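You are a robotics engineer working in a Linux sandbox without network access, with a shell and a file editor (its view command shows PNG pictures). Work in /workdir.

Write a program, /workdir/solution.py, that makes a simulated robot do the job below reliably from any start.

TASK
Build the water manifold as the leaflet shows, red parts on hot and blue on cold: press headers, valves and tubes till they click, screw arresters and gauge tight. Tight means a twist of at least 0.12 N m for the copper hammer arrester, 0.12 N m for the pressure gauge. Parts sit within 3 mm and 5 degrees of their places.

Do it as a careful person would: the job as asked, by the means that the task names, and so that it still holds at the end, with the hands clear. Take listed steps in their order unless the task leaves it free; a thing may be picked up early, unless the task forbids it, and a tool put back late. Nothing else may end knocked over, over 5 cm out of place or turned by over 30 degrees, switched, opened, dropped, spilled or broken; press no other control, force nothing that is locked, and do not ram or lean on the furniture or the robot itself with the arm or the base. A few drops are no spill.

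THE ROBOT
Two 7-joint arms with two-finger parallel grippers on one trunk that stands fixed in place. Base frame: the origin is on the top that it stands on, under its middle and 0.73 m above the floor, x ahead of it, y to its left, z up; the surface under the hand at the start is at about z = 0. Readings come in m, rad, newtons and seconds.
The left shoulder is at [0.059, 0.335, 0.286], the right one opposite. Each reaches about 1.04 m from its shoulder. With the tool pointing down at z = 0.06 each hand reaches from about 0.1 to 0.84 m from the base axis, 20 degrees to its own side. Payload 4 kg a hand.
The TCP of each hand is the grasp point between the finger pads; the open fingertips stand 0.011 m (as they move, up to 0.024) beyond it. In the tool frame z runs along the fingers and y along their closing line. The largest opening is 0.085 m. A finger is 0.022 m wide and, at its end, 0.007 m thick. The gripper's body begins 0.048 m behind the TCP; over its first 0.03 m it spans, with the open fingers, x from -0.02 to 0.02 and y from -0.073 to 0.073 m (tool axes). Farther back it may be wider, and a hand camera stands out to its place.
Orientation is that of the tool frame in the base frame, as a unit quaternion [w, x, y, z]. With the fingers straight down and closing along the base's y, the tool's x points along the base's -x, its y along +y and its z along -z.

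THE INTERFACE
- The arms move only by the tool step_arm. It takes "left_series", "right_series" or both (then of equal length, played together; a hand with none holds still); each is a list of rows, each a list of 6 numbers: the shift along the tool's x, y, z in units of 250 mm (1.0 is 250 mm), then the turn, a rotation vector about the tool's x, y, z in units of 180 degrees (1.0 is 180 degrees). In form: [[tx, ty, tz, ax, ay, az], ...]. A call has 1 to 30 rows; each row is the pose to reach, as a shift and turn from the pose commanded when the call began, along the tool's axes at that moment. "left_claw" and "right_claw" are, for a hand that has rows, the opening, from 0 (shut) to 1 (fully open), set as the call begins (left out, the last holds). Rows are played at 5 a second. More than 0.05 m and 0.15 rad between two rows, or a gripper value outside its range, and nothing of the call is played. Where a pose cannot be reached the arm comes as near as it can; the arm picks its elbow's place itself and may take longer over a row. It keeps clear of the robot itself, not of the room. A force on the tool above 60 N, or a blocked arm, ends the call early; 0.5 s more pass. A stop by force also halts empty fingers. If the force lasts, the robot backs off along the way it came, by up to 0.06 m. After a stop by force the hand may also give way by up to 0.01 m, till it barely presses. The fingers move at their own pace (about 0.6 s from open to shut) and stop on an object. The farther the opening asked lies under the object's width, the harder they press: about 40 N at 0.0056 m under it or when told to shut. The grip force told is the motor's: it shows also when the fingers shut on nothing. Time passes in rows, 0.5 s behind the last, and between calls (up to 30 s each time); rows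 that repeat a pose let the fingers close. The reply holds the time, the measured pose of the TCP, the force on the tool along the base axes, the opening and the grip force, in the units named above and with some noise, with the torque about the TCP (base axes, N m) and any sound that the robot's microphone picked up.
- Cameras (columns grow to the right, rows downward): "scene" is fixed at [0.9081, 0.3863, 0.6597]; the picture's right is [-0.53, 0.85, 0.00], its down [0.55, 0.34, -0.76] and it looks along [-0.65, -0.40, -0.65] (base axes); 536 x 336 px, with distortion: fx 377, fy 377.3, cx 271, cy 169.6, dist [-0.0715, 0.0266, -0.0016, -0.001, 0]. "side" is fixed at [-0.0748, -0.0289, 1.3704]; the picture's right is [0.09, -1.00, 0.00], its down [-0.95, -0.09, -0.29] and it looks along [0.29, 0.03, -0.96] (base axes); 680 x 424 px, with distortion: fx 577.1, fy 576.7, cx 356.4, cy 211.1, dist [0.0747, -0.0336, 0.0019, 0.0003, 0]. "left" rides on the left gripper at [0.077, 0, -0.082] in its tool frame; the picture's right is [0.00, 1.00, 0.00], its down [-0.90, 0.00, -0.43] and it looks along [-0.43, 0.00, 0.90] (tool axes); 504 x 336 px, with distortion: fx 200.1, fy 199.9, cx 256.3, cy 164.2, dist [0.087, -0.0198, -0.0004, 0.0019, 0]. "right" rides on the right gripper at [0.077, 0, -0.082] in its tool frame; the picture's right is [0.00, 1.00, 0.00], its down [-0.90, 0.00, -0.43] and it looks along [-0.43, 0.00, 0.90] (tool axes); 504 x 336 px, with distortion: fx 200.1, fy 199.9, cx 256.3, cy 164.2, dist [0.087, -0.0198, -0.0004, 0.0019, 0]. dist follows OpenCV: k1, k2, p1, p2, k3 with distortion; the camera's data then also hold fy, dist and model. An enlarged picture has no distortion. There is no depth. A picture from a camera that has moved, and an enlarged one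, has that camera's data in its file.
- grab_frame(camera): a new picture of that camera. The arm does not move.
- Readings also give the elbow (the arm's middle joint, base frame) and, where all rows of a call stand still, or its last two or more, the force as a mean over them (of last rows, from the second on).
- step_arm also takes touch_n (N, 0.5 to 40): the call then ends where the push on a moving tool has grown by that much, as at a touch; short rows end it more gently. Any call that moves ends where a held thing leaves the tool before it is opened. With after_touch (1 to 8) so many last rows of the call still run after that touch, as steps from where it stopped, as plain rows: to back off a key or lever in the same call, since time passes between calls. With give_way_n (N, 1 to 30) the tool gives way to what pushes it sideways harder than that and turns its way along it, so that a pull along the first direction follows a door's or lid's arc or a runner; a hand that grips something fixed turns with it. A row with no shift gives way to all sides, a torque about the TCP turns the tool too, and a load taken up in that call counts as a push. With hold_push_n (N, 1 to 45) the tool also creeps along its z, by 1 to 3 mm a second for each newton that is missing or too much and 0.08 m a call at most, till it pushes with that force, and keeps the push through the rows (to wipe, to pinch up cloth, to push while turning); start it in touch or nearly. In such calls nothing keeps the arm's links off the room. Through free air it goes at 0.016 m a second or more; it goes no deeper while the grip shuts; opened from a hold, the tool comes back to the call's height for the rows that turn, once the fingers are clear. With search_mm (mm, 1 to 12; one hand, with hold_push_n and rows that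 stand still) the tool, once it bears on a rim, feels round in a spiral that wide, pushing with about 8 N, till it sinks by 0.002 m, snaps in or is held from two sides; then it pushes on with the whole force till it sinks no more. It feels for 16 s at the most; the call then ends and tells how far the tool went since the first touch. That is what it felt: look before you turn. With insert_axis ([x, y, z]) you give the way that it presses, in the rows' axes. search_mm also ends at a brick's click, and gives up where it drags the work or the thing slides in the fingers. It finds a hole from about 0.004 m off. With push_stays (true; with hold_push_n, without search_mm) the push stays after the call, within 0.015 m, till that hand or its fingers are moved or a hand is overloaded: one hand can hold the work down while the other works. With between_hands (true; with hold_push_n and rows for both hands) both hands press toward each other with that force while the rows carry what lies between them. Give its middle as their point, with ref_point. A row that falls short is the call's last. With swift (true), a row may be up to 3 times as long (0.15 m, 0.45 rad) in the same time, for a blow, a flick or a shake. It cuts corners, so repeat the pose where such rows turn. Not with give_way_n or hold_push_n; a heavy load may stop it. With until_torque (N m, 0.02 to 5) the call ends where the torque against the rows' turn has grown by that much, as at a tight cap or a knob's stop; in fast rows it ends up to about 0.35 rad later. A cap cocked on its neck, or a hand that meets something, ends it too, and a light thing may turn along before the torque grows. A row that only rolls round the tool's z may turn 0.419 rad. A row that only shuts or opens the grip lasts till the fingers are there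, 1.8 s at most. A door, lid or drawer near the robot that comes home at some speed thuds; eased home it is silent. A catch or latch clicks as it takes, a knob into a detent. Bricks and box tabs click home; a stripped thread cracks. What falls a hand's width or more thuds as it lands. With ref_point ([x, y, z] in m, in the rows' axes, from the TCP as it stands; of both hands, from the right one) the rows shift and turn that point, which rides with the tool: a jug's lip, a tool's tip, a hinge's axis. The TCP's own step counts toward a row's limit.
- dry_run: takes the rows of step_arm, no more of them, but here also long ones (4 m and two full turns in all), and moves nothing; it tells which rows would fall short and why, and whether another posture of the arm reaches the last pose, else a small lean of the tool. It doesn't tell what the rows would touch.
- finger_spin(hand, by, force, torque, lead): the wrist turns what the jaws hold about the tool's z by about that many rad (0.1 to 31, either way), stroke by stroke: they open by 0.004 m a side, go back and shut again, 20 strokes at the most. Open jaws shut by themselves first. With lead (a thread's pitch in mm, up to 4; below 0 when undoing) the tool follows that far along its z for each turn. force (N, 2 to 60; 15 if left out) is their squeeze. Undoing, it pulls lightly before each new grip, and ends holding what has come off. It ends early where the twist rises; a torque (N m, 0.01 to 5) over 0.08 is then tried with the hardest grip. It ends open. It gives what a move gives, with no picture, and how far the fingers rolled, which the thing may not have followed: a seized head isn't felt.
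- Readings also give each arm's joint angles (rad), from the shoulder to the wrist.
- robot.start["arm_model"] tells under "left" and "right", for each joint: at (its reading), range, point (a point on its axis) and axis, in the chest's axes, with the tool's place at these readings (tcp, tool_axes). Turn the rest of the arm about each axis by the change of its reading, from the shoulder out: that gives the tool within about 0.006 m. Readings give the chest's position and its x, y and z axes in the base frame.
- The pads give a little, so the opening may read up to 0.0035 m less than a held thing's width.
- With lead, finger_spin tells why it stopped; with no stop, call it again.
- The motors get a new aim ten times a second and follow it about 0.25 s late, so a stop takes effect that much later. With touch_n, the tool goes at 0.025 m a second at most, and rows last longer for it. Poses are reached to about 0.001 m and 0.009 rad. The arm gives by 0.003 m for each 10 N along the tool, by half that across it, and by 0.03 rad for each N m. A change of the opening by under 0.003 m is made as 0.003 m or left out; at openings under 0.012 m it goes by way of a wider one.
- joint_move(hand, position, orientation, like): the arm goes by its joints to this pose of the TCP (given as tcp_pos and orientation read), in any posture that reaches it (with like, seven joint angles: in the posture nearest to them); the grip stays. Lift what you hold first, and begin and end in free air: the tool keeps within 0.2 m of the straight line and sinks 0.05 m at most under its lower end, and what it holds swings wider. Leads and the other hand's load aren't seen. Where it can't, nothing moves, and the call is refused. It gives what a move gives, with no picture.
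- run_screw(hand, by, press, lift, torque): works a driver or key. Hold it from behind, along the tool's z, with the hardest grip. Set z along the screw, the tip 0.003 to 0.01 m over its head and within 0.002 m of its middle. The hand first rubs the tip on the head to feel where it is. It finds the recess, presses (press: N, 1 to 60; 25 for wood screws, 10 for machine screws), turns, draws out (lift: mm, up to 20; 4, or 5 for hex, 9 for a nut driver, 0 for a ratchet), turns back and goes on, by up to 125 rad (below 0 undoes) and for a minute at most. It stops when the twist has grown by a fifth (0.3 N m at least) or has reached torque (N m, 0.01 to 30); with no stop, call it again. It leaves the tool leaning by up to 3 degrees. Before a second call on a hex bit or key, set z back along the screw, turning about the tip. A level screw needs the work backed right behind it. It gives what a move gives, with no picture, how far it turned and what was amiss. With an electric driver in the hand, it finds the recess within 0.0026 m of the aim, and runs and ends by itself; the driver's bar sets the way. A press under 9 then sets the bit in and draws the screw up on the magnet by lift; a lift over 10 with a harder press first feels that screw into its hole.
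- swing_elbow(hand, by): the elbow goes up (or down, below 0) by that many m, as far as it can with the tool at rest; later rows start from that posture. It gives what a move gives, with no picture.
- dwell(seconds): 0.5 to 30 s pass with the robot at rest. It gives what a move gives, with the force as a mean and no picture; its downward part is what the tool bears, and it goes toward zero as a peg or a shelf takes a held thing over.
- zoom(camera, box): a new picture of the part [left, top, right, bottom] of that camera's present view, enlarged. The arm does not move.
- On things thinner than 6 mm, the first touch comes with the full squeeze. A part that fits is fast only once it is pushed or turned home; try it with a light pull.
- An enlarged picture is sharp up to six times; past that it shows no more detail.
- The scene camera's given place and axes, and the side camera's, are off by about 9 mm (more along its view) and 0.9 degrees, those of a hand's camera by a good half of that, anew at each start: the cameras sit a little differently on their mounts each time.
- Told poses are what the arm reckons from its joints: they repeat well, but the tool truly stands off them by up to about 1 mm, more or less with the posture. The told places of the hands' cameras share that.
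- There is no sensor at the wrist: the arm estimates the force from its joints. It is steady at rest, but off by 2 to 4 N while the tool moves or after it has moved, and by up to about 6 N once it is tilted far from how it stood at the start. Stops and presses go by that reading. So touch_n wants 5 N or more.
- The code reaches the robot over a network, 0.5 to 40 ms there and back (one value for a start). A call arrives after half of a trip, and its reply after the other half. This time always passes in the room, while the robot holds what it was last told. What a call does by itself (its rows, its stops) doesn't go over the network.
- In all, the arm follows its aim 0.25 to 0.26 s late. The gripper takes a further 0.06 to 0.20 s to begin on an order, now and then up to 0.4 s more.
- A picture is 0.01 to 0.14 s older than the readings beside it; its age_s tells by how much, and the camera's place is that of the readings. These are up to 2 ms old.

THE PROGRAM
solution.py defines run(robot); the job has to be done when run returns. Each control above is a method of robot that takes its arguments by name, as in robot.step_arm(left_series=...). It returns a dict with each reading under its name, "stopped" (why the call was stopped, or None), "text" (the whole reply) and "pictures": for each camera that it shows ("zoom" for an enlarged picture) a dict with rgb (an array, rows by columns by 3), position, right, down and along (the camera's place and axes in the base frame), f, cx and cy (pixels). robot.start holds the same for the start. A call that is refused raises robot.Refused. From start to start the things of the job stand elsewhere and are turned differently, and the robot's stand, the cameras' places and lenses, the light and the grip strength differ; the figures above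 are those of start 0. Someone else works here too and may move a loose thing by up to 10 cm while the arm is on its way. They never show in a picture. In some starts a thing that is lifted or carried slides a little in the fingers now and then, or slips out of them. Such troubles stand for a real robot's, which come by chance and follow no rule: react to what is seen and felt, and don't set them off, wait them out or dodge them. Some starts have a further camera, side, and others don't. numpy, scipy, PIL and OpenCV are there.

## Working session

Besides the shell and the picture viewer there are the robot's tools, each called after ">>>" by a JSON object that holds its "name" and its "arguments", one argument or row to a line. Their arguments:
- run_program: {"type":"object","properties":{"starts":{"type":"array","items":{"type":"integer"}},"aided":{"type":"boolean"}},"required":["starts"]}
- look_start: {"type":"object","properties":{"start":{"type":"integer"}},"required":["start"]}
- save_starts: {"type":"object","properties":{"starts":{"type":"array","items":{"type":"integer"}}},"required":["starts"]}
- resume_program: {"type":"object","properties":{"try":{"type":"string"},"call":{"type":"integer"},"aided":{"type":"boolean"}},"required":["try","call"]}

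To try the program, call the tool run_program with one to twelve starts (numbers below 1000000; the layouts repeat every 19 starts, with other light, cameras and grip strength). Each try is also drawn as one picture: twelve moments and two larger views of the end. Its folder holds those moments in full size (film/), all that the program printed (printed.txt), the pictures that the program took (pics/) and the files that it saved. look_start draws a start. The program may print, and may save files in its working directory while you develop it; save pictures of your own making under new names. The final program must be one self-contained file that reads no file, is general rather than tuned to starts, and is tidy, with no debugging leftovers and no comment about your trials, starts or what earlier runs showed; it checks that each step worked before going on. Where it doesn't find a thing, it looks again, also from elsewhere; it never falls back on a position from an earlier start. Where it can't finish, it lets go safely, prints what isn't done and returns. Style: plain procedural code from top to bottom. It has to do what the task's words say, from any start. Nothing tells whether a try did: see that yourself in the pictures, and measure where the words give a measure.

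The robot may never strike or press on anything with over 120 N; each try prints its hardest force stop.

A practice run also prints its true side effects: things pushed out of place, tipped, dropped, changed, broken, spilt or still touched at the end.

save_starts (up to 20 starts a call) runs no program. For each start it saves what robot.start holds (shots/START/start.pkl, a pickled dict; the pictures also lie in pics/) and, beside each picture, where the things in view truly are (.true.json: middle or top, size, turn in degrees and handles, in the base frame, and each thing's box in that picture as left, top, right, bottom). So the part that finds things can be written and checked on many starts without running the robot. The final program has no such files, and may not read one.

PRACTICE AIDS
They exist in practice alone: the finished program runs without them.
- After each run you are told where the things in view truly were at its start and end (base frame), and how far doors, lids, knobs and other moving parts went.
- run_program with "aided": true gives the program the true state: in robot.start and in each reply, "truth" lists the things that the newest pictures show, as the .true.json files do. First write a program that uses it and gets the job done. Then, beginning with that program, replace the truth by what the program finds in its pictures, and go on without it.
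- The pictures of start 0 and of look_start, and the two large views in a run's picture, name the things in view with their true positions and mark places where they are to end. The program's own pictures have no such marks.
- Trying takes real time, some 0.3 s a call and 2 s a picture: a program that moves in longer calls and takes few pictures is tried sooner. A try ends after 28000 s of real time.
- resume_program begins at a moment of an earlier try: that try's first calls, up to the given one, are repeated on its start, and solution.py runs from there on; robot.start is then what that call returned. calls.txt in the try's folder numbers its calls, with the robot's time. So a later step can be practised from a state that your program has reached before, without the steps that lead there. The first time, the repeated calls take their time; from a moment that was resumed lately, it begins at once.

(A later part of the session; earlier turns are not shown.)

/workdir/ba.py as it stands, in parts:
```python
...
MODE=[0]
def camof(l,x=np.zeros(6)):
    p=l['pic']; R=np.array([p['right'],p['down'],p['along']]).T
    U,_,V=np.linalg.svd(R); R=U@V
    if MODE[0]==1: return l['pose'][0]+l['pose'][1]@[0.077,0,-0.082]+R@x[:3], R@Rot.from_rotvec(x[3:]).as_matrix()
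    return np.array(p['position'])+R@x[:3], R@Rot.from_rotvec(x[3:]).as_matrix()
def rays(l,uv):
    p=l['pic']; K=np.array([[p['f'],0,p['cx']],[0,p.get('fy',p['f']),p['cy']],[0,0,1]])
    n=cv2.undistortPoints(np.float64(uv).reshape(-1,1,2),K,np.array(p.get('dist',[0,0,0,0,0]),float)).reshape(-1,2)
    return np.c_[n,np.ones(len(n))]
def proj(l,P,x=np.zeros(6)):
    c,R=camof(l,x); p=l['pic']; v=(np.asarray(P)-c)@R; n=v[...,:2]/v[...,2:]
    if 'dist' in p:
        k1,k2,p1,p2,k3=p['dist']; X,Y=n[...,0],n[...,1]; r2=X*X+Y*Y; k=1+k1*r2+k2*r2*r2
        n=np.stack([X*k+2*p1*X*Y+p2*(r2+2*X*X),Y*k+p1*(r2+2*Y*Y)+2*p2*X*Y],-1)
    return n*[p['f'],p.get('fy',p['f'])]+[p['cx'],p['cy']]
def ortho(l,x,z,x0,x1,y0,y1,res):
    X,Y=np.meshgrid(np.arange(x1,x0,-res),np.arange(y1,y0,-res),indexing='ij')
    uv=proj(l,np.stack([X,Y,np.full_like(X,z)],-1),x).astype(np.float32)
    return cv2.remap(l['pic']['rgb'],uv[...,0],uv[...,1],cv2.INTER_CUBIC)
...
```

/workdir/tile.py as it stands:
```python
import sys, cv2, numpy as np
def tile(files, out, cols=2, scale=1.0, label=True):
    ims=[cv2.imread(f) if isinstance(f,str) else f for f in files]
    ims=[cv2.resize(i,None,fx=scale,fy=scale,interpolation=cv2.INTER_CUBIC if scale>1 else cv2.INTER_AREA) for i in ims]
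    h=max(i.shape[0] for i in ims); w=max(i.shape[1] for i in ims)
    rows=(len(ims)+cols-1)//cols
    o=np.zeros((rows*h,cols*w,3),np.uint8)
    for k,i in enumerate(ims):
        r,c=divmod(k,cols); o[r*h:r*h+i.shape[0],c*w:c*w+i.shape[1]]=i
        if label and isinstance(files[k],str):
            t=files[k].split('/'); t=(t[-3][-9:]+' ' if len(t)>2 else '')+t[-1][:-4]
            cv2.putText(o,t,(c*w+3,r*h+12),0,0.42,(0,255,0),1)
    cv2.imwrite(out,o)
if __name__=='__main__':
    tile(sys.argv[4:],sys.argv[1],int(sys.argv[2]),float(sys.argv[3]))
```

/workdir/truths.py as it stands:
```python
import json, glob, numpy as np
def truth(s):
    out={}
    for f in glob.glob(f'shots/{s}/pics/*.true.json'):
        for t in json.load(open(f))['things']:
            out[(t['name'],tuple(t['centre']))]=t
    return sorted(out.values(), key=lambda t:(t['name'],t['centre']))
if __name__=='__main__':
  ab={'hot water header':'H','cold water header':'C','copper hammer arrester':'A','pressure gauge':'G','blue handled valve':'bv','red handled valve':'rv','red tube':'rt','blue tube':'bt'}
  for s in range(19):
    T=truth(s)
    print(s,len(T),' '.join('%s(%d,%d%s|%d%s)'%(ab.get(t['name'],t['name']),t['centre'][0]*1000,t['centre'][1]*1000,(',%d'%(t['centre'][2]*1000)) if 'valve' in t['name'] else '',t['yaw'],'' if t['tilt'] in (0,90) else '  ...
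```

>>> {"name": "save_starts", "arguments": {
  "starts": [19,20,21,23,24,30,32,34,37,1000,1001,1002]
}}

```text
shots/19: start.pkl, pics/000_scene.true.json, pics/000_right.true.json, pics/000_left.true.json, pics/000_side.true.json
shots/20: start.pkl, pics/000_scene.true.json, pics/000_right.true.json, pics/000_left.true.json, pics/000_side.true.json
shots/21: start.pkl, pics/000_scene.true.json, pics/000_right.true.json, pics/000_left.true.json, pics/000_side.true.json
shots/23: start.pkl, pics/000_scene.true.json, pics/000_right.true.json, pics/000_left.true.json, pics/000_side.true.json
shots/24: start.pkl, pics/000_scene.true.json, pics/000_right.true.json, pics/000_left.true.json, pics/000_side.true.json
shots/30: start.pkl, pics/000_scene.true.json, pics/000_right.true.json, pics/000_left.true.json, pics/000_side.true.json
shots/32: start.pkl, pics/000_scene.true.json, pics/000_right.true.json, pics/000_left.true.json, pics/000_side.true.json
shots/34: start.pkl, pics/000_scene.true.json, pics/000_right.true.json, pics/000_left.true.json, pics/000_side.true.json
shots/37: start.pkl, pics/000_scene.true.json, pics/000_right.true.json, pics/000_left.true.json, pics/000_side.true.json
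shots/1000: start.pkl, pics/000_scene.true.json, pics/000_right.true.json, pics/000_left.true.json, pics/000_side.true.json
shots/1001: start.pkl, pics/000_scene.true.json, pics/000_right.true.json, pics/000_left.true.json, pics/000_side.true.json
shots/1002: start.pkl, pics/000_scene.true.json, pics/000_right.true.json, pics/000_left.true.json, pics/000_side.true.json
```

```bash
cd /workdir; python3 - <<'EOF'
import pickle,numpy as np
from truths import truth
from scipy.spatial.transform import Rotation as Rot
np.set_printoptions(precision=4,suppress=True,linewidth=200)
for s in [19, 20, 21, 23, 24, 30, 32, 34, 37, 1000, 1001, 1002]:
    A={(t['name'],tuple(t['centre']),t['yaw'],t['tilt']) for t in truth(s)}; B={(t['name'],tuple(t['centre']),t['yaw'],t['tilt']) for t in truth(s%19)}
    d=pickle.load(open(f'shots/{s}/start.pkl','rb')); o=[]
    for h in('left','right'):
        p=d['pictures'][h]; q=d[h+'_orientation']; T=Rot.from_quat([q[1],q[2],q[3],q[0]]).as_matrix()
        o+=[p['f'],T.T@(p['position']-d[h+'_tcp_pos']),(T.T@p['along'])[0].round(3)]
    print(s,s%19,len(A&B),len(A),list(d['pictures'])[3:],d['left_tcp_pos'],*o)
for s in range(19):
    d=pickle.load(open(f'shots/{s}/start.pkl','rb'))
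    print(s,np.round(d['left_joint angles'],1),np.round(d['right_joint angles'],1))
EOF
python3 tile.py tmp/a.png 4 0.75 shots/{0,19,1,20,7,8,10,14}/pics/000_right.png shots/{0,19,1,20,7,8,10,14}/pics/000_left.png
```

```text
19 0 16 16 ['side'] [0.4268, 0.1713, 0.3099] 200.1 [ 0.0766 -0.0011 -0.0814] -0.43 200.1 [ 0.0768 -0.0002 -0.0812] -0.431
20 1 16 16 ['side'] [0.4316, 0.1589, 0.3446] 200.1 [ 0.0771 -0.0009 -0.0821] -0.43 200.1 [ 0.0768 -0.0001 -0.0814] -0.43
21 2 14 16 ['side'] [0.4906, 0.2335, 0.2828] 200.1 [ 0.0763 -0.0008 -0.0817] -0.43 200.1 [ 0.077  -0.0002 -0.0814] -0.431
23 4 16 16 ['side'] [0.4954, 0.223, 0.2485] 200.1 [ 0.078  -0.0005 -0.0823] -0.43 200.1 [ 0.077   0.0002 -0.0812] -0.431
24 5 16 16 ['side'] [0.4088, 0.2099, 0.3108] 200.1 [ 0.0775  0.0004 -0.0815] -0.429 200.1 [ 0.0773  0.0003 -0.0815] -0.43
30 11 16 16 ['side'] [0.4096, 0.2093, 0.2995] 200.1 [ 0.0777 -0.0009 -0.082 ] -0.431 200.1 [ 0.077  -0.     -0.0815] -0.431
32 13 15 16 ['side'] [0.3619, 0.4525, 0.3481] 200.1 [ 0.077  -0.001  -0.0817] -0.429 200.1 [ 0.0769  0.     -0.0811] -0.43
34 15 16 16 ['side'] [0.0686, 0.8056, 0.2796] 200.1 [ 0.0764 -0.0011 -0.0819] -0.43 200.1 [ 0.077   0.0001 -0.0814] -0.43
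37 18 14 16 ['side'] [0.4674, 0.5362, 0.2779] 200.1 [ 0.0774 -0.0008 -0.0818] -0.431 200.1 [ 0.0768  0.0001 -0.0814] -0.431
1000 12 16 16 ['side'] [0.4646, 0.4817, 0.3101] 200.1 [ 0.076   0.0008 -0.0822] -0.428 200.1 [ 0.0769 -0.0001 -0.0813] -0.429
1001 13 15 16 ['side'] [0.4533, 0.5472, 0.3448] 200.1 [ 0.0777 -0.0012 -0.082 ] -0.431 200.1 [ 0.0769  0.0002 -0.0813] -0.431
1002 14 16 16 ['side'] [0.3614, 0.1045, 0.3491] 200.1 [ 0.0779  0.0001 -0.0819] -0.432 200.1 [ 0.0768  0.0001 -0.0812] -0.432
0 [-0.2  0.3 -0.7  1.7  0.2  1.2  2.5] [-0.4  0.6 -1.   1.6  0.5  1.3  2.5]
1 [ 0.3  0.4 -0.4  1.4  0.2  1.4  2.5] [-0.7  0.7 -1.4  1.6  0.7  1.5  2.4]
2 [-0.1  0.6 -0.7  1.4  0.4  1.3  2.5] [-0.5  0.5 -1.   1.5  0.5  1.3  2.5]
3 [-0.5  0.5 -1.1  1.6  0.4  1.3  2.6] [-0.1  0.3 -0.8  1.5  0.2  1.4  2.5]
4 [ 0.1  0.3 -0.6  1.4  0.2  1.5  2.5] [-0.5  0.5 -1.1  1.5  0.4  1.5  2.6]
5 [-0.4  0.4 -0.8  1.5  0.3  1.4  2.7] [ 0.1  0.3 -0.6  1.4  0.2  1.5  2.5]
6 [-0.1  0.4 -0.7  1.7  0.2  1.2  2.5] [-0.1  0.4 -0.7  1.7  0.3  1.2  2.5]
7 [-0.   0.4 -0.7  1.6  0.3  1.2  2.4] [-0.4  0.6 -1.   1.6  0.5  1.3  2.5]
8 [-0.   0.2 -0.5  1.5  0.1  1.5  2.6] [-0.4  0.5 -1.1  1.4  0.5  1.5  2.5]
9 [-0.1  0.3 -0.6  1.7  0.2  1.2  2.6] [-0.4  0.6 -0.9  1.4  0.5  1.4  2.6]
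10 [-0.2  0.3 -0.9  1.5  0.3  1.5  2.5] [-0.7  0.6 -1.4  1.5  0.6  1.5  2.4]
11 [-0.2  0.3 -0.7  1.7  0.2  1.2  2.6] [-0.6  0.3 -1.2  1.7  0.3  1.3  2.5]
12 [ 0.6  0.4  1.3  1.7 -0.4  1.3 -2.3] [ 0.9  0.4  0.   1.3 -0.   1.4  2.3]
13 [ 0.   0.2  0.6  1.7 -0.1  1.3 -2.6] [ 0.8  0.4  0.   1.5 -0.   1.2  2.3]
14 [-0.1  0.3 -0.7  1.6  0.2  1.3  2.5] [-0.5  0.4 -1.2  1.6  0.4  1.4  2.4]
15 [-0.9  0.1  0.4  1.7 -0.   1.4 -1.8] [ 0.8  0.6  0.1  0.9 -0.   1.5  2.4]
16 [-0.6  0.8 -1.3  1.4  0.7  1.5  2.4] [ 0.4  0.2 -0.3  1.5  0.1  1.4  2.4]
17 [-0.1  0.3 -0.6  1.6  0.2  1.3  2.6] [-0.5  0.5 -1.1  1.4  0.4  1.5  2.5]
18 [-0.2  0.3  0.5  1.5 -0.1  1.4 -2.4] [ 0.9  0.5  0.   1.3 -0.   1.4  2.3]
```

View /workdir/tmp/a.png

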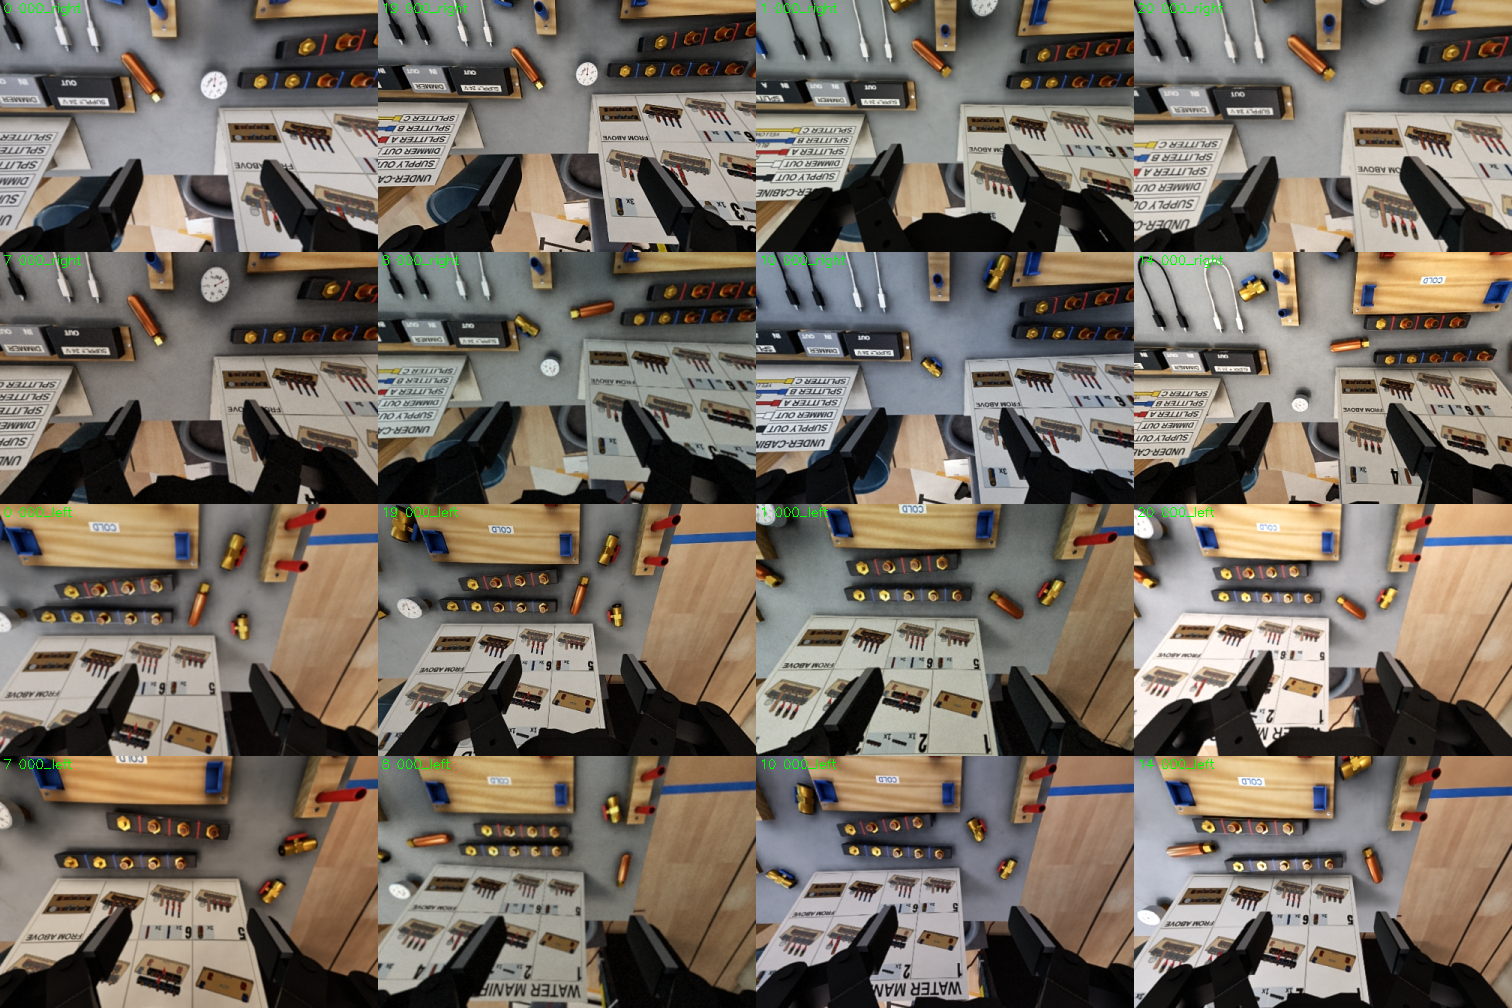

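```bash
cd /workdir
cat > geo.py <<'EOF'
from ba import *
from tile import tile
MODE[0]=1
X=pickle.load(open('tmp/cal0.pkl','rb'))
def load(r): return pickle.load(open(f'runs/{r}_start0/log.pkl','rb'))
def ring(r,z,n=48,ph=0): a=np.arange(n)*2*np.pi/n+ph; return np.c_[r*np.cos(a),r*np.sin(a),np.full(n,z)]
def lathe(prof,n=48,ph=0): return np.vstack([ring(r,z,n,ph) for z,r in prof])
def box(x0,x1,y0,y1,z0,z1): return np.array([[x,y,z] for x in(x0,x1) for y in(y0,y1) for z in(z0,z1)],float)
def rbox(x0,x1,y0,y1,z0,z1,r):
    s=np.array([[np.cos(a)*np.cos(b),np.sin(a)*np.cos(b),np.sin(b)] for a in np.arange(16)*np.pi/8 for b in np.arange(-4,5)*np.pi/8])
    return (box(x0+r,x1-r,y0+r,y1-r,z0+r,z1-r)[:,None]+r*s).reshape(-1,3)
def place(S,p,rv): R=Rot.from_euler('ZYX',rv,degrees=True).as_matrix(); return [s@R.T+p for s in S]
def hulls(l,S,x):
    return [cv2.convexHull(proj(l,s/1000,x).astype(np.float32))[:,0] for s in S]
def sdist(h,P):
    e=np.roll(h,-1,0)-h; L=np.linalg.norm(e,axis=1); k=L>1e-2; n=np.c_[e[k,1],-e[k,0]]/L[k,None]; h=h[k]
    n*=np.sign(((h-h.mean(0))*n).sum(1))[:,None]
    return (P@n.T-(h*n).sum(1)).max(1)
def measure(l,S,x,rng,order=None):
    H=hulls(l,S,x); im=cv2.GaussianBlur(l['pic']['rgb'].astype(np.float32),(0,0),0.7); out=[]
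    from scipy.spatial import ConvexHull
    c,R=camof(l,x); c=c*1000; EQ=[ConvexHull(s).equations for s in S]
    def depth(i,uv):
        d=rays(l,uv)@R.T; num=-(EQ[i][:,:3]@c+EQ[i][:,3]); den=d@EQ[i][:,:3].T; t=num/den
        a=np.where(den<0,t,-1e9).max(1); b=np.where(den>0,t,1e9).min(1); return np.where(a<b,a,1e9)
    for i,h in enumerate(H):
        e=np.roll(h,-1,0)-h; L=np.linalg.norm(e,axis=1); cs=np.r_[0,np.cumsum(L)]; s=np.arange(0,cs[-1],3.0)
        k=np.searchsorted(cs,s,'right')-1; P=h[k]+e[k]*((s-cs[k])/L[k])[:,None]; n=np.c_[e[k,1],-e[k,0]]/L[k,None]; n*=np.sign(((P-h.mean(0))*n).sum(1))[:,None]
        ok=(P>8).all(1)&(P<[496,328]).all(1); P,n=P[ok],n[ok]
        if len(P)==0: continue
        Di=np.array([depth(j,P-1.5*n) for j in range(len(S))]); Do=np.array([depth(j,P+1.5*n) for j in range(len(S))])
        ok=(Di.argmin(0)==i)&(Di[i]<1e8)&(Do.min(0)>Di[i]-0.5); P,n=P[ok],n[ok]
        if len(P)==0: continue
        t=np.arange(-rng-1,rng+1.01,0.5); Q=(P[:,None]+n[:,None]*t[:,None]).astype(np.float32)
        v=cv2.remap(im,Q[...,0],Q[...,1],cv2.INTER_LINEAR); g=np.linalg.norm(v[:,4:]-v[:,:-4],axis=2); tt=t[2:-2]
        k=(g*np.exp(-0.5*(tt/rng)**2)).argmax(1); gm=g[np.arange(len(k)),k]; ok=(gm>14)&(k>0)&(k<len(tt)-1)
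        out.append((i,(P+n*tt[k][:,None])[ok]))
    return out
def fit(Ls,model,p0,fixed=(),rngs=(8,5,3,2),show='tmp/a.png',cols=4,scale=0.8,free=True,nshow=8):
    p=dict(p0); keys=[k for k in p if k not in fixed]; D=np.zeros((len(Ls),2))
    xs=lambda D:[X[l['hand']]+np.r_[0,0,0,d*0.001,0] for l,d in zip(Ls,D)]
    for rng in rngs:
        S=model(p); M=[measure(l,S,x,rng) for l,x in zip(Ls,xs(D))]
        v0=np.array([p0[k] for k in keys],float)
        def res(v):
            S=model({**p,**dict(zip(keys,v))}); o=[]; D=v[len(keys):].reshape(-1,2)
            for l,x,m in zip(Ls,xs(D),M):
                H=hulls(l,S,x); o+=[sdist(H[i].astype(float),P) for i,P in m if len(P)]
            return np.concatenate(o+[0.05*(v[:len(keys)]-v0),D.ravel()*(0.7 if free else 50)])
        v=np.r_[[p[k] for k in keys],D.ravel()]
        for it in range(4):
            r=res(v); J=np.array([(res(v+0.05*e)-r)/0.05 for e in np.eye(len(v))]).T
            w=1/(1+(r/(0.25*rng))**2); w[-len(v):]=1
            v=v-np.linalg.solve(J.T@(J*w[:,None]),J.T@(w*r))
        p.update(zip(keys,v)); D=v[len(keys):].reshape(-1,2)
    print('med',np.median(abs(r)).round(2),len(r),{k:round(float(v),2) for k,v in p.items()},'D',D.std().round(2))
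    S=model(p); ims=[]
    for l,x in list(zip(Ls,xs(D)))[:nshow]:
        im=np.ascontiguousarray(l['pic']['rgb'][:,:,::-1])
        for h in hulls(l,S,x): cv2.polylines(im,[(h*16).astype(np.int32)],True,(0,255,0),1,cv2.LINE_AA,4)
        ims.append(im)
    tile(ims,show,cols,scale); return p
EOF
cat > tmp/t.py <<'EOF'
import sys; sys.path.insert(0,'.')
from geo import *
L=load('005'); L3=load('003')
def hot(p):
    S=[rbox(-p['L'],p['L'],-p['w'],p['w'],0,p['h'],p['rr'])]
    for k in range(4):
        o=np.array([(k-1.5)*p['pitch'],0,0])
        S.append(lathe([(p['h'],p['hr']),(p['hz'],p['hr'])],6,np.radians(p['ph']))+o)
        if k<3: S.append(lathe([(p['hz'],p['r']),(p['top']-p['c'],p['r']),(p['top'],p['r']-p['c2'])])+o)
        else: S.append(lathe([(p['hz'],p['r2']),(p['top2'],p['r2'])])+o)
    return place(S,[p['x'],p['y'],p['z']],[p['yaw'],0,0])
Ls=[l for l in L if l['tag'] in('h1','h4')]+[L3[12]]
p=dict(x=403,y=28,z=0,yaw=-85,L=116,w=14.5,h=28,rr=2.5,pitch=55,hr=13,hz=32,ph=30,r=8,top=51,c=1.5,c2=1.5,r2=6,top2=43)
fit(Ls,hot,p,fixed=('z','ph','pitch'),rngs=(12,10,6,3,2))
EOF
time python3 tmp/t.py
```

```text
med 0.32 3386 {'x': 402.56, 'y': 28.24, 'z': 0.0, 'yaw': -85.03, 'L': 115.59, 'w': 14.68, 'h': 29.6, 'rr': 3.44, 'pitch': 55.0, 'hr': 12.2, 'hz': 33.99, 'ph': 30.0, 'r': 7.85, 'top': 58.5, 'c': 13.08, 'c2': 2.93, 'r2': 5.76, 'top2': 44.05} D 1.92
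real	0m5.868s
user	0m7.915s
sys	0m0.124s
```

View /workdir/tmp/a.png

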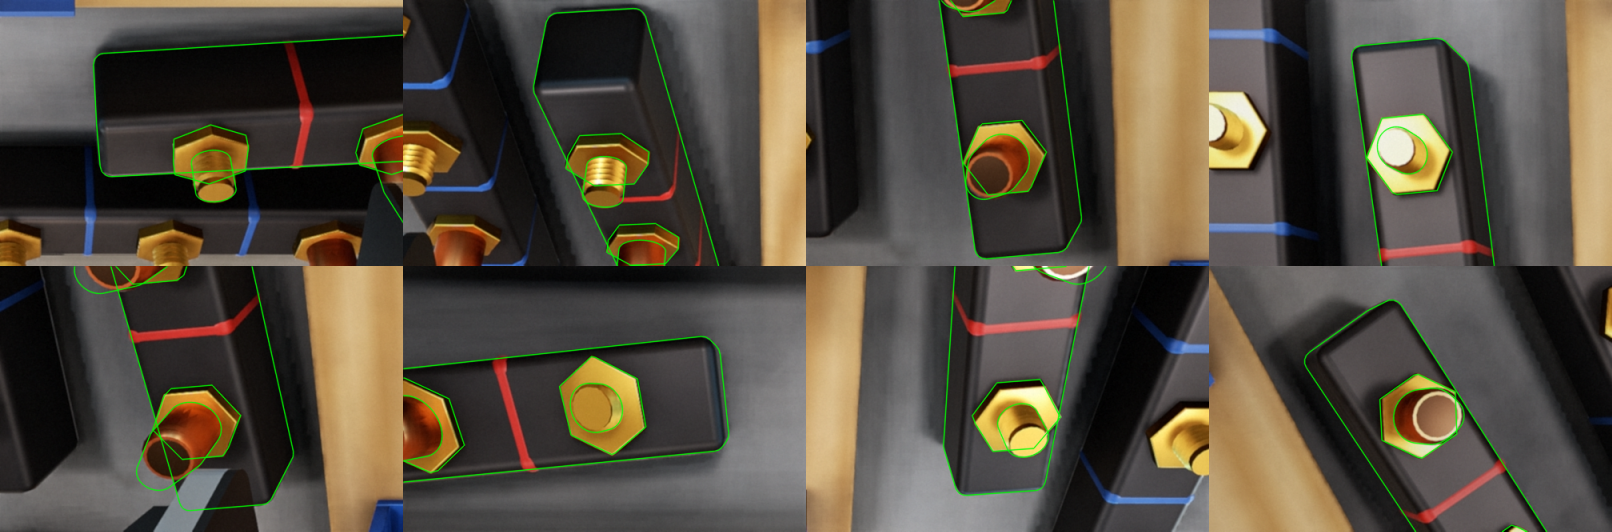

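```bash
cd /workdir; cat > tmp/t.py <<'EOF'
import sys; sys.path.insert(0,'.')
from geo import *
L=load('005'); L3=load('003'); L4=load('004')
print([(i,l['tag']) for i,l in enumerate(L3)][:15])
def valve(p):
    S=[]
    for s in(1,-1):
        S.append(lathe([(s*p['a'],p['ra']),(s*p['b'],p['r']),(s*p['c'],p['r'])]))
        S.append(lathe([(s*p['c'],p['rk']),(s*(p['L']-0.5),p['rk']),(s*p['L'],p['rk']-.5)]))
    S.append(lathe([(-p['hh'],p['hr']-1),(-p['hh']+1,p['hr']),(p['hh']-1,p['hr']),(p['hh'],p['hr']-1)],6,np.radians(p['ph'])))
    S.append(lathe([(10,p['sr']),(p['h0'],p['sr'])],24)[:,[2,0,1]])
    S.append(rbox(p['h0'],p['h1'],-p['hw'],p['hw'],-p['hl'],p['hl'],p['hrr']))
    R=Rot.from_euler('ZYZ',[p['yaw'],90,p['roll']],degrees=True).as_matrix()
    return [s@R.T+[p['x'],p['y'],p['z']] for s in S]
Ls=[l for l in L3 if l['tag'].startswith('valve')]
p=dict(x=339,y=256,z=13,yaw=-19,roll=68,a=6,ra=10,b=11,r=13,c=27,rk=12.3,L=30,hh=7,hr=14,ph=30,sr=4.5,h0=18,h1=25,hw=5,hl=17,hrr=2)
p=fit(Ls,valve,p,fixed=[k for k in p if k not in('x','y','yaw','roll')],rngs=(16,12,8),cols=3,scale=1)
fit(Ls,valve,p,fixed=('ph','a'),rngs=(8,6,3,2),cols=3,scale=1)
def arr(p):
    S=[lathe([(0,p['hr']),(p['hh'],p['hr'])],6,np.radians(p['ph'])),lathe([(p['hh'],p['nr']),(p['a'],p['nr'])]),
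       lathe([(p['a'],p['ra']),(p['b'],p['r']),(p['c'],p['r']),(p['L'],p['rt'])])]
    R=Rot.from_euler('ZYZ',[p['yaw'],90,0],degrees=True).as_matrix()
    return [(s-[0,0,50])@R.T+[p['x'],p['y'],p['z']] for s in S]
Ls=[l for l in L3 if l['tag'].startswith('arr')]+[L[66],]*0
p=dict(x=442,y=195,z=13.5,yaw=-17,hr=12,hh=12,ph=15,nr=6.5,a=18,ra=8,b=24,r=13.5,c=95,L=100,rt=8)
fit(Ls,arr,p,fixed=('z',),rngs=(10,8,6,3,2),cols=3,scale=1,show='tmp/b.png')
def gauge(p):
    S=[lathe([(0,p['hr']),(p['hh'],p['hr'])],6,np.radians(p['ph'])),lathe([(p['hh'],p['nr']),(p['a'],p['nr'])]),
       lathe([(p['a'],p['r']-1),(p['a']+1,p['r']),(p['L']-1,p['r']),(p['L'],p['r']-1)])]
    return place(S,[p['x'],p['y'],0],[0,0,0])
p=dict(x=466,y=-203,hr=12,hh=12,ph=13,nr=6.5,a=24,r=24.5,L=48)
fit([L[i] for i in (21,62,64)],gauge,p,rngs=(14,10,8,6,3,2),cols=3,scale=1,show='tmp/c.png')
import cv2
cv2.imwrite('tmp/a.png',np.vstack([cv2.imread(f'tmp/{k}.png') for k in 'abc']))
EOF
time python3 tmp/t.py
```

```text
[(0, ''), (1, ''), (2, 'valve top'), (3, 'rack'), (4, 'valve end'), (5, 'arr'), (6, 'valve side'), (7, 'arr top'), (8, 'v2'), (9, ''), (10, 'board'), (11, 'clip'), (12, 'clip'), (13, 'hdr'), (14, '')]
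med 0.99 1463 {'x': 340.13, 'y': 256.87, 'z': 13.0, 'yaw': -19.12, 'roll': 74.89, 'a': 6.0, 'ra': 10.0, 'b': 11.0, 'r': 13.0, 'c': 27.0, 'rk': 12.3, 'L': 30.0, 'hh': 7.0, 'hr': 14.0, 'ph': 30.0, 'sr': 4.5, 'h0': 18.0, 'h1': 25.0, 'hw': 5.0, 'hl': 17.0, 'hrr': 2.0} D 2.54
med 0.03 1321 {'x': 339.48, 'y': 256.7, 'z': 12.71, 'yaw': -19.29, 'roll': 72.96, 'a': 6.0, 'ra': 9.2, 'b': 11.01, 'r': 12.72, 'c': 27.05, 'rk': 12.42, 'L': 29.97, 'hh': 7.12, 'hr': 14.86, 'ph': 30.0, 'sr': 5.08, 'h0': 17.87, 'h1': 25.11, 'hw': 5.86, 'hl': 17.83, 'hrr': 3.02} D 0.68
med 0.03 507 {'x': 442.28, 'y': 194.69, 'z': 13.5, 'yaw': -16.76, 'hr': 12.56, 'hh': 13.08, 'ph': 29.92, 'nr': 6.51, 'a': 17.16, 'ra': 8.09, 'b': 22.13, 'r': 13.43, 'c': 92.27, 'L': 99.11, 'rt': 8.87} D 0.77
med 0.37 705 {'x': 465.11, 'y': -202.77, 'hr': 11.76, 'hh': 11.65, 'ph': 4.87, 'nr': 7.95, 'a': 26.83, 'r': 24.3, 'L': 48.09} D 3.22
real	0m3.523s
user	0m3.496s
sys	0m0.190s
```

View /workdir/tmp/a.png

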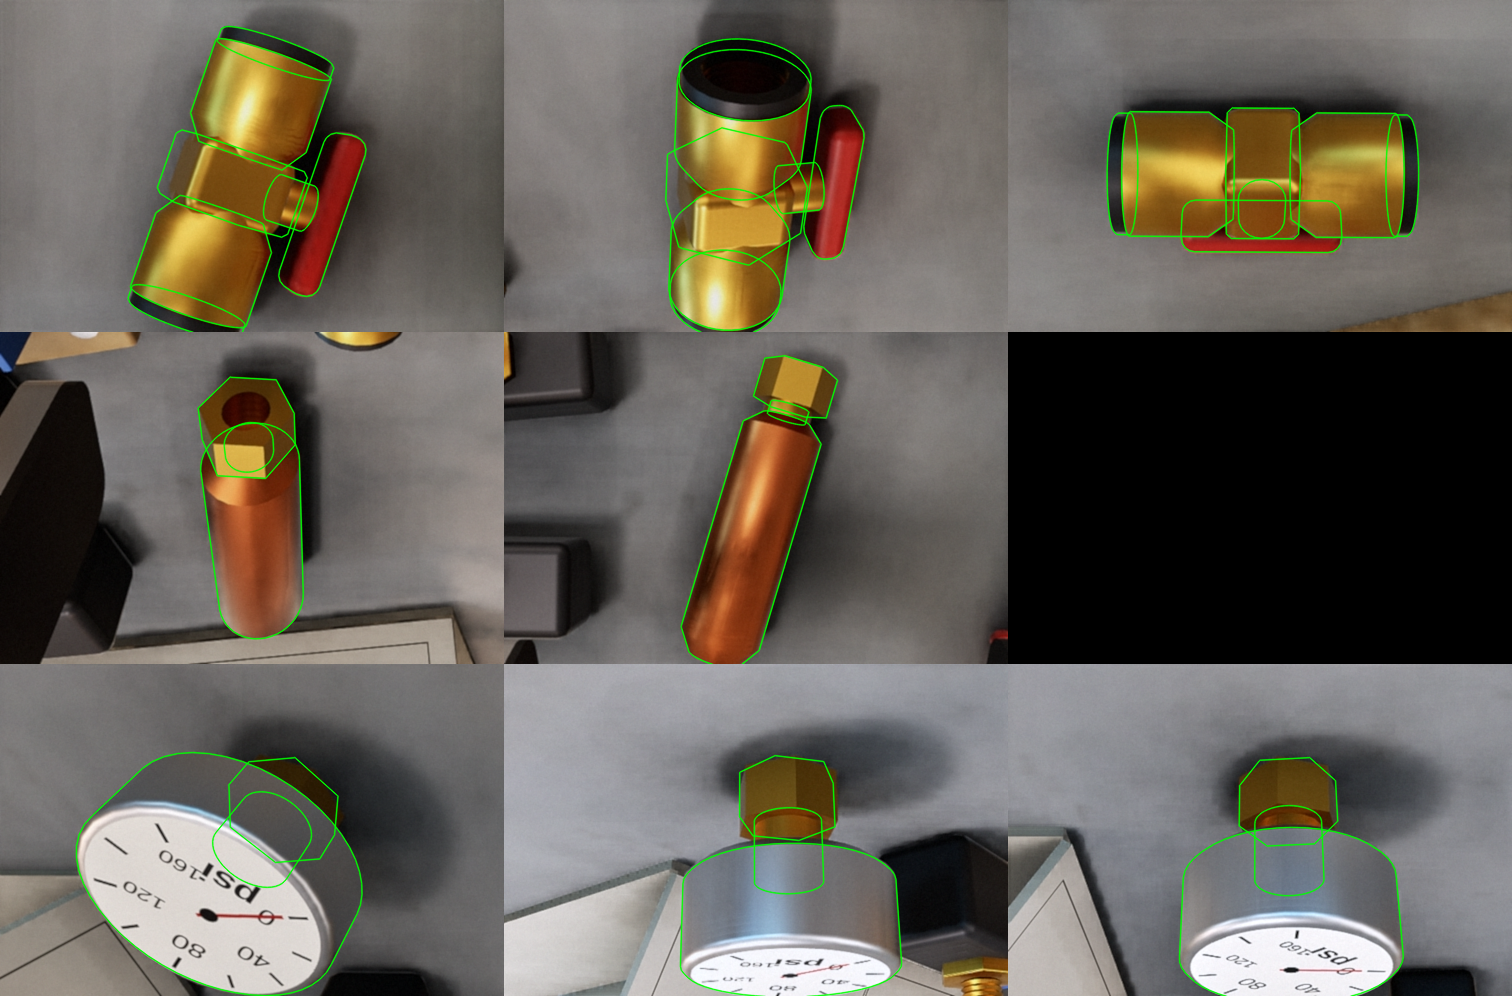

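```bash
cd /workdir; cat > tmp/t.py <<'EOF'
import sys; sys.path.insert(0,'.')
from geo import *
L=load('005'); L3=load('003'); L4=load('004')
def valve(p):
    S=[]
    for s in(1,-1):
        S.append(lathe([(s*p['a'],p['ra']),(s*p['b'],p['r']),(s*p['c'],p['r'])]))
        S.append(lathe([(s*p['c'],p['rk']),(s*(p['L']-0.5),p['rk']),(s*p['L'],p['rk']-.5)]))
    S.append(rbox(-p['bx'],p['bx'],-p['by'],p['by'],-p['hh'],p['hh'],p['br']))
    S.append(lathe([(10,p['sr']),(p['h0'],p['sr'])],24)[:,[2,0,1]])
    S.append(rbox(p['h0'],p['h1'],-p['hw'],p['hw'],-p['hl'],p['hl'],p['hrr']))
    R=Rot.from_euler('ZYZ',[p['yaw'],90,p['roll']],degrees=True).as_matrix()
    return [s@R.T+[p['x'],p['y'],p['z']] for s in S]
Ls=[l for l in L3 if l['tag'].startswith('valve')]
p={'x': 339.48, 'y': 256.7, 'z': 12.71, 'yaw': -19.29, 'roll': 72.96, 'a': 6.0, 'ra': 9.2, 'b': 11.01, 'r': 12.72, 'c': 27.05, 'rk': 12.42, 'L': 29.97, 'hh': 7.12, 'bx': 11.5, 'by':11.5,'br':2, 'sr': 5.08, 'h0': 17.87, 'h1': 25.11, 'hw': 5.86, 'hl': 17.83, 'hrr': 3.02}
fit(Ls,valve,p,fixed=('a',),rngs=(8,6,3,2),cols=3,scale=1,show='tmp/b.png')
def clip(p):
    # local: x across header, y outward along header, origin at inner face of end wall
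    S=[box(-p['W'],p['W'],-p['d'],p['e'],p['z0'],p['z0']+p['fl'])]
    for s in(1,-1):
        S.append(box(s*p['w'],s*(p['w']+p['t']),-p['d'],p['g'],p['z0'],p['z1']))
        S.append(np.array([[s*x,y,z] for y in(-p['d'],p['g']) for x,z in((p['w'],p['z1']),(p['w']+p['t'],p['z1']-1),(p['w']+p['f'],p['z2']),(p['w']+p['t']+p['f'],p['z2']-1))]))
    S.append(box(-p['W'],p['W'],0,p['t'],p['z0'],p['z1']))
    S.append(np.array([[x,y,z] for x in(-p['W'],p['W']) for y,z in((0,p['z1']),(p['t'],p['z1']-1),(p['f'],p['z2']),(p['t']+p['f'],p['z2']-1))]))
    return place(S,[p['x'],p['y'],0],[180,0,0])
Ls=[l for l in L if l['tag']=='cr']
def orthos(Ls,z,b,res): return [ortho(l,X[l['hand']],z,*b,res)[:,:,::-1] for l in Ls]
for z in (0.012,0.015,0.018):
    o=orthos([L[7],L[17],L[43],L[48]],z,(0.28,0.36,-0.16,-0.08),0.0005); m=np.mean(o,0).astype(np.uint8); print(z,np.std(np.array(o,float),0).mean())
tile([L[i]['pic']['rgb'][:,:,::-1] for i in(17,26,48)],'tmp/c.png',3,1)
cv2.imwrite('tmp/a.png',np.vstack([cv2.imread(f'tmp/{k}.png') for k in 'bc']))
# screws
def scr(p): return [lathe([(p['z']-0.3,p['r']),(p['z'],p['r'])])+[p['x'],p['y'],0]]
for x,y,tags in((345,-127,('cr',)),(345,181,('cl',))):
    for l in [l for l in L if l['tag'] in tags][:0]: pass
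o=orthos([l for l in L4 if l['tag']=='board' and l['box']][:1],0.015,(0.16,0.38,-0.17,0.22),0.00025)[0]
for k in range(0,1560,40): cv2.line(o,(k,0),(k,12 if k%200 else 30),(0,255,0),1)
for k in range(0,880,40): cv2.line(o,(0,k),(12 if k%200 else 30,k),(0,255,0),1)
cv2.imwrite('tmp/b.png',o)
EOF
time python3 tmp/t.py
```

```text
med 0.06 1436 {'x': 339.46, 'y': 256.63, 'z': 12.72, 'yaw': -19.29, 'roll': 73.36, 'a': 6.0, 'ra': 9.29, 'b': 11.04, 'r': 12.71, 'c': 27.05, 'rk': 12.46, 'L': 29.95, 'hh': 7.44, 'bx': 10.3, 'by': 10.48, 'br': 2.5, 'sr': 5.1, 'h0': 17.77, 'h1': 25.22, 'hw': 5.82, 'hl': 18.07, 'hrr': 3.34} D 0.63
0.012 30.499566017401374
0.015 26.299091676473726
0.018 28.53039606818504Traceback (most recent call last):
  File "/workdir/tmp/t.py", line 37, in <module>
    for k in range(0,1560,40): cv2.line(o,(k,0),(k,12 if k%200 else 30),(0,255,0),1)
                               ~~~~~~~~^^^^^^^^^^^^^^^^^^^^^^^^^^^^^^^^^^^^^^^^^^^^^
cv2.error: OpenCV(4.12.0) :-1: error: (-5:Bad argument) in function 'line'
> Overload resolution failed:
>  - Layout of the output array img is incompatible with cv::Mat
>  - Expected Ptr<cv::UMat> for argument 'img'


real	0m2.905s
user	0m4.482s
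sys	0m0.229s
```

View /workdir/tmp/a.png

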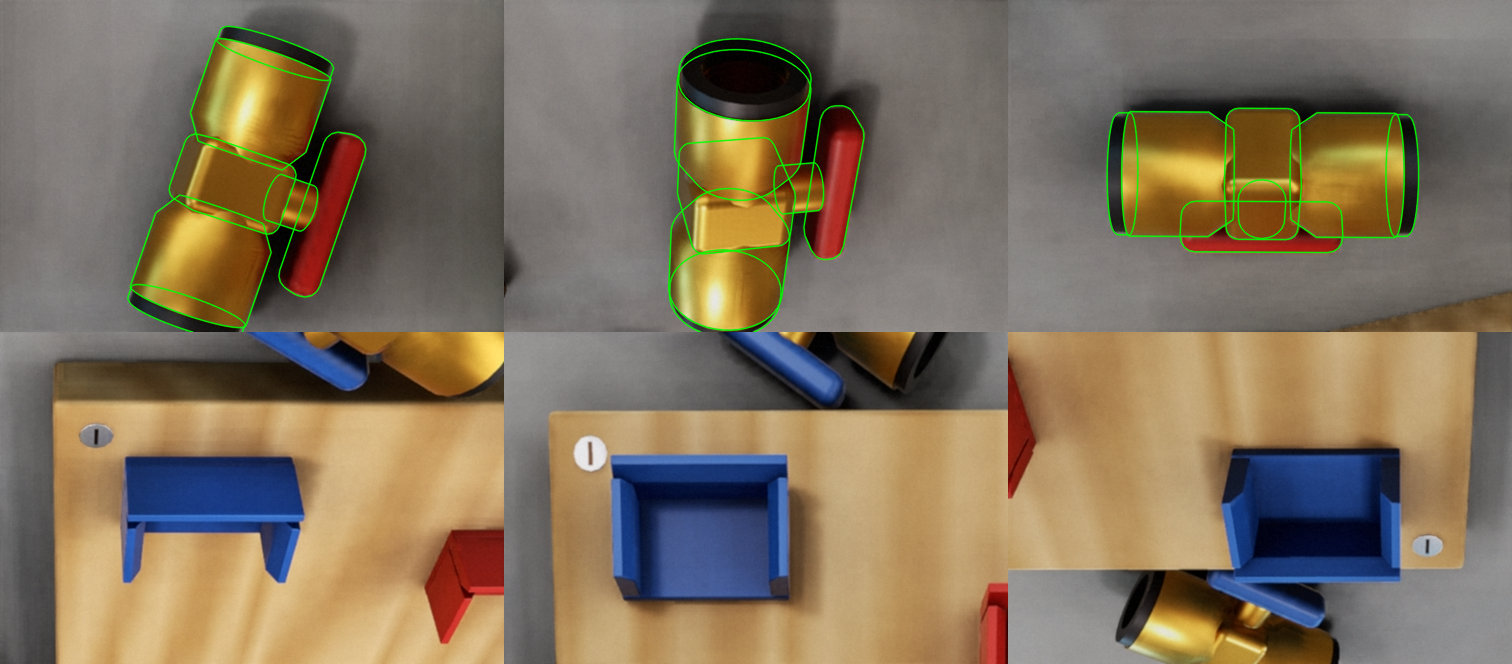

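View /workdir/tmp/b.png

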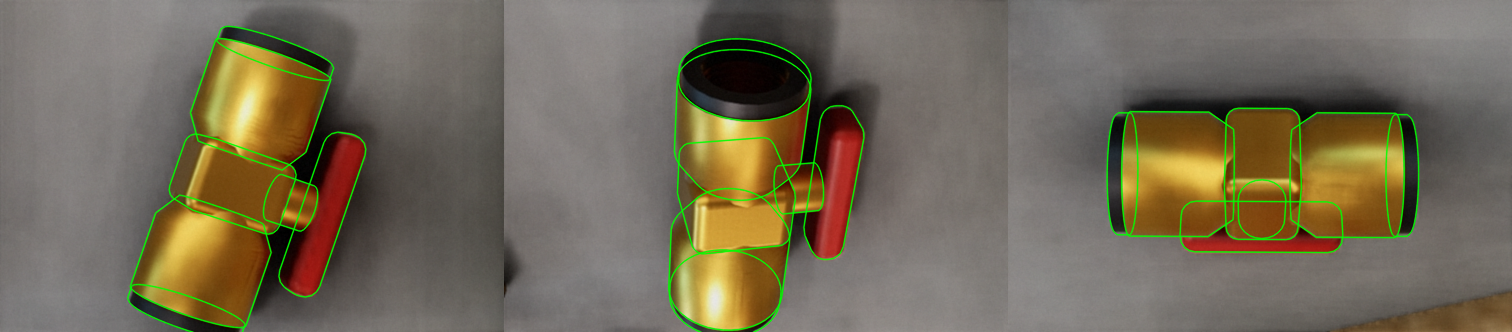

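```bash
cd /workdir; cat > tmp/t.py <<'EOF'
import sys; sys.path.insert(0,'.')
from geo import *
L=load('005'); L3=load('003'); L4=load('004')
def grid(o,b,res,st):
    o=np.ascontiguousarray(o[:,:,::-1])
    for y in np.arange(np.ceil(b[2]/st),b[3]/st)*st:
        k=int(round((b[3]-y)/res)); cv2.line(o,(k,0),(k,10),(0,255,0),1); cv2.putText(o,'%d'%round(y*1000),(k-10,22),0,0.35,(0,255,0),1)
    for x in np.arange(np.ceil(b[0]/st),b[1]/st)*st:
        k=int(round((b[1]-x)/res)); cv2.line(o,(0,k),(10,k),(0,255,0),1); cv2.putText(o,'%d'%round(x*1000),(12,k+4),0,0.35,(0,255,0),1)
    return o
l=[l for l in L4 if l['tag']=='board' and l['box']][0]
b=(0.17,0.38,-0.17,0.21)
cv2.imwrite('tmp/b.png',grid(ortho(l,X['left'],0.015,*b,0.0003),b,0.0003,0.02))
d=pickle.load(open('shots/17/start.pkl','rb'))
MODE[0]=0
b=(-0.1,0.8,-0.85,0.5)
cv2.imwrite('tmp/a.png',grid(ortho(dict(pic=d['pictures']['side']),np.zeros(6),0.0,*b,0.001),b,0.001,0.05))
EOF
time python3 tmp/t.py
```

```text
real	0m0.757s
user	0m0.750s
sys	0m0.219s
```

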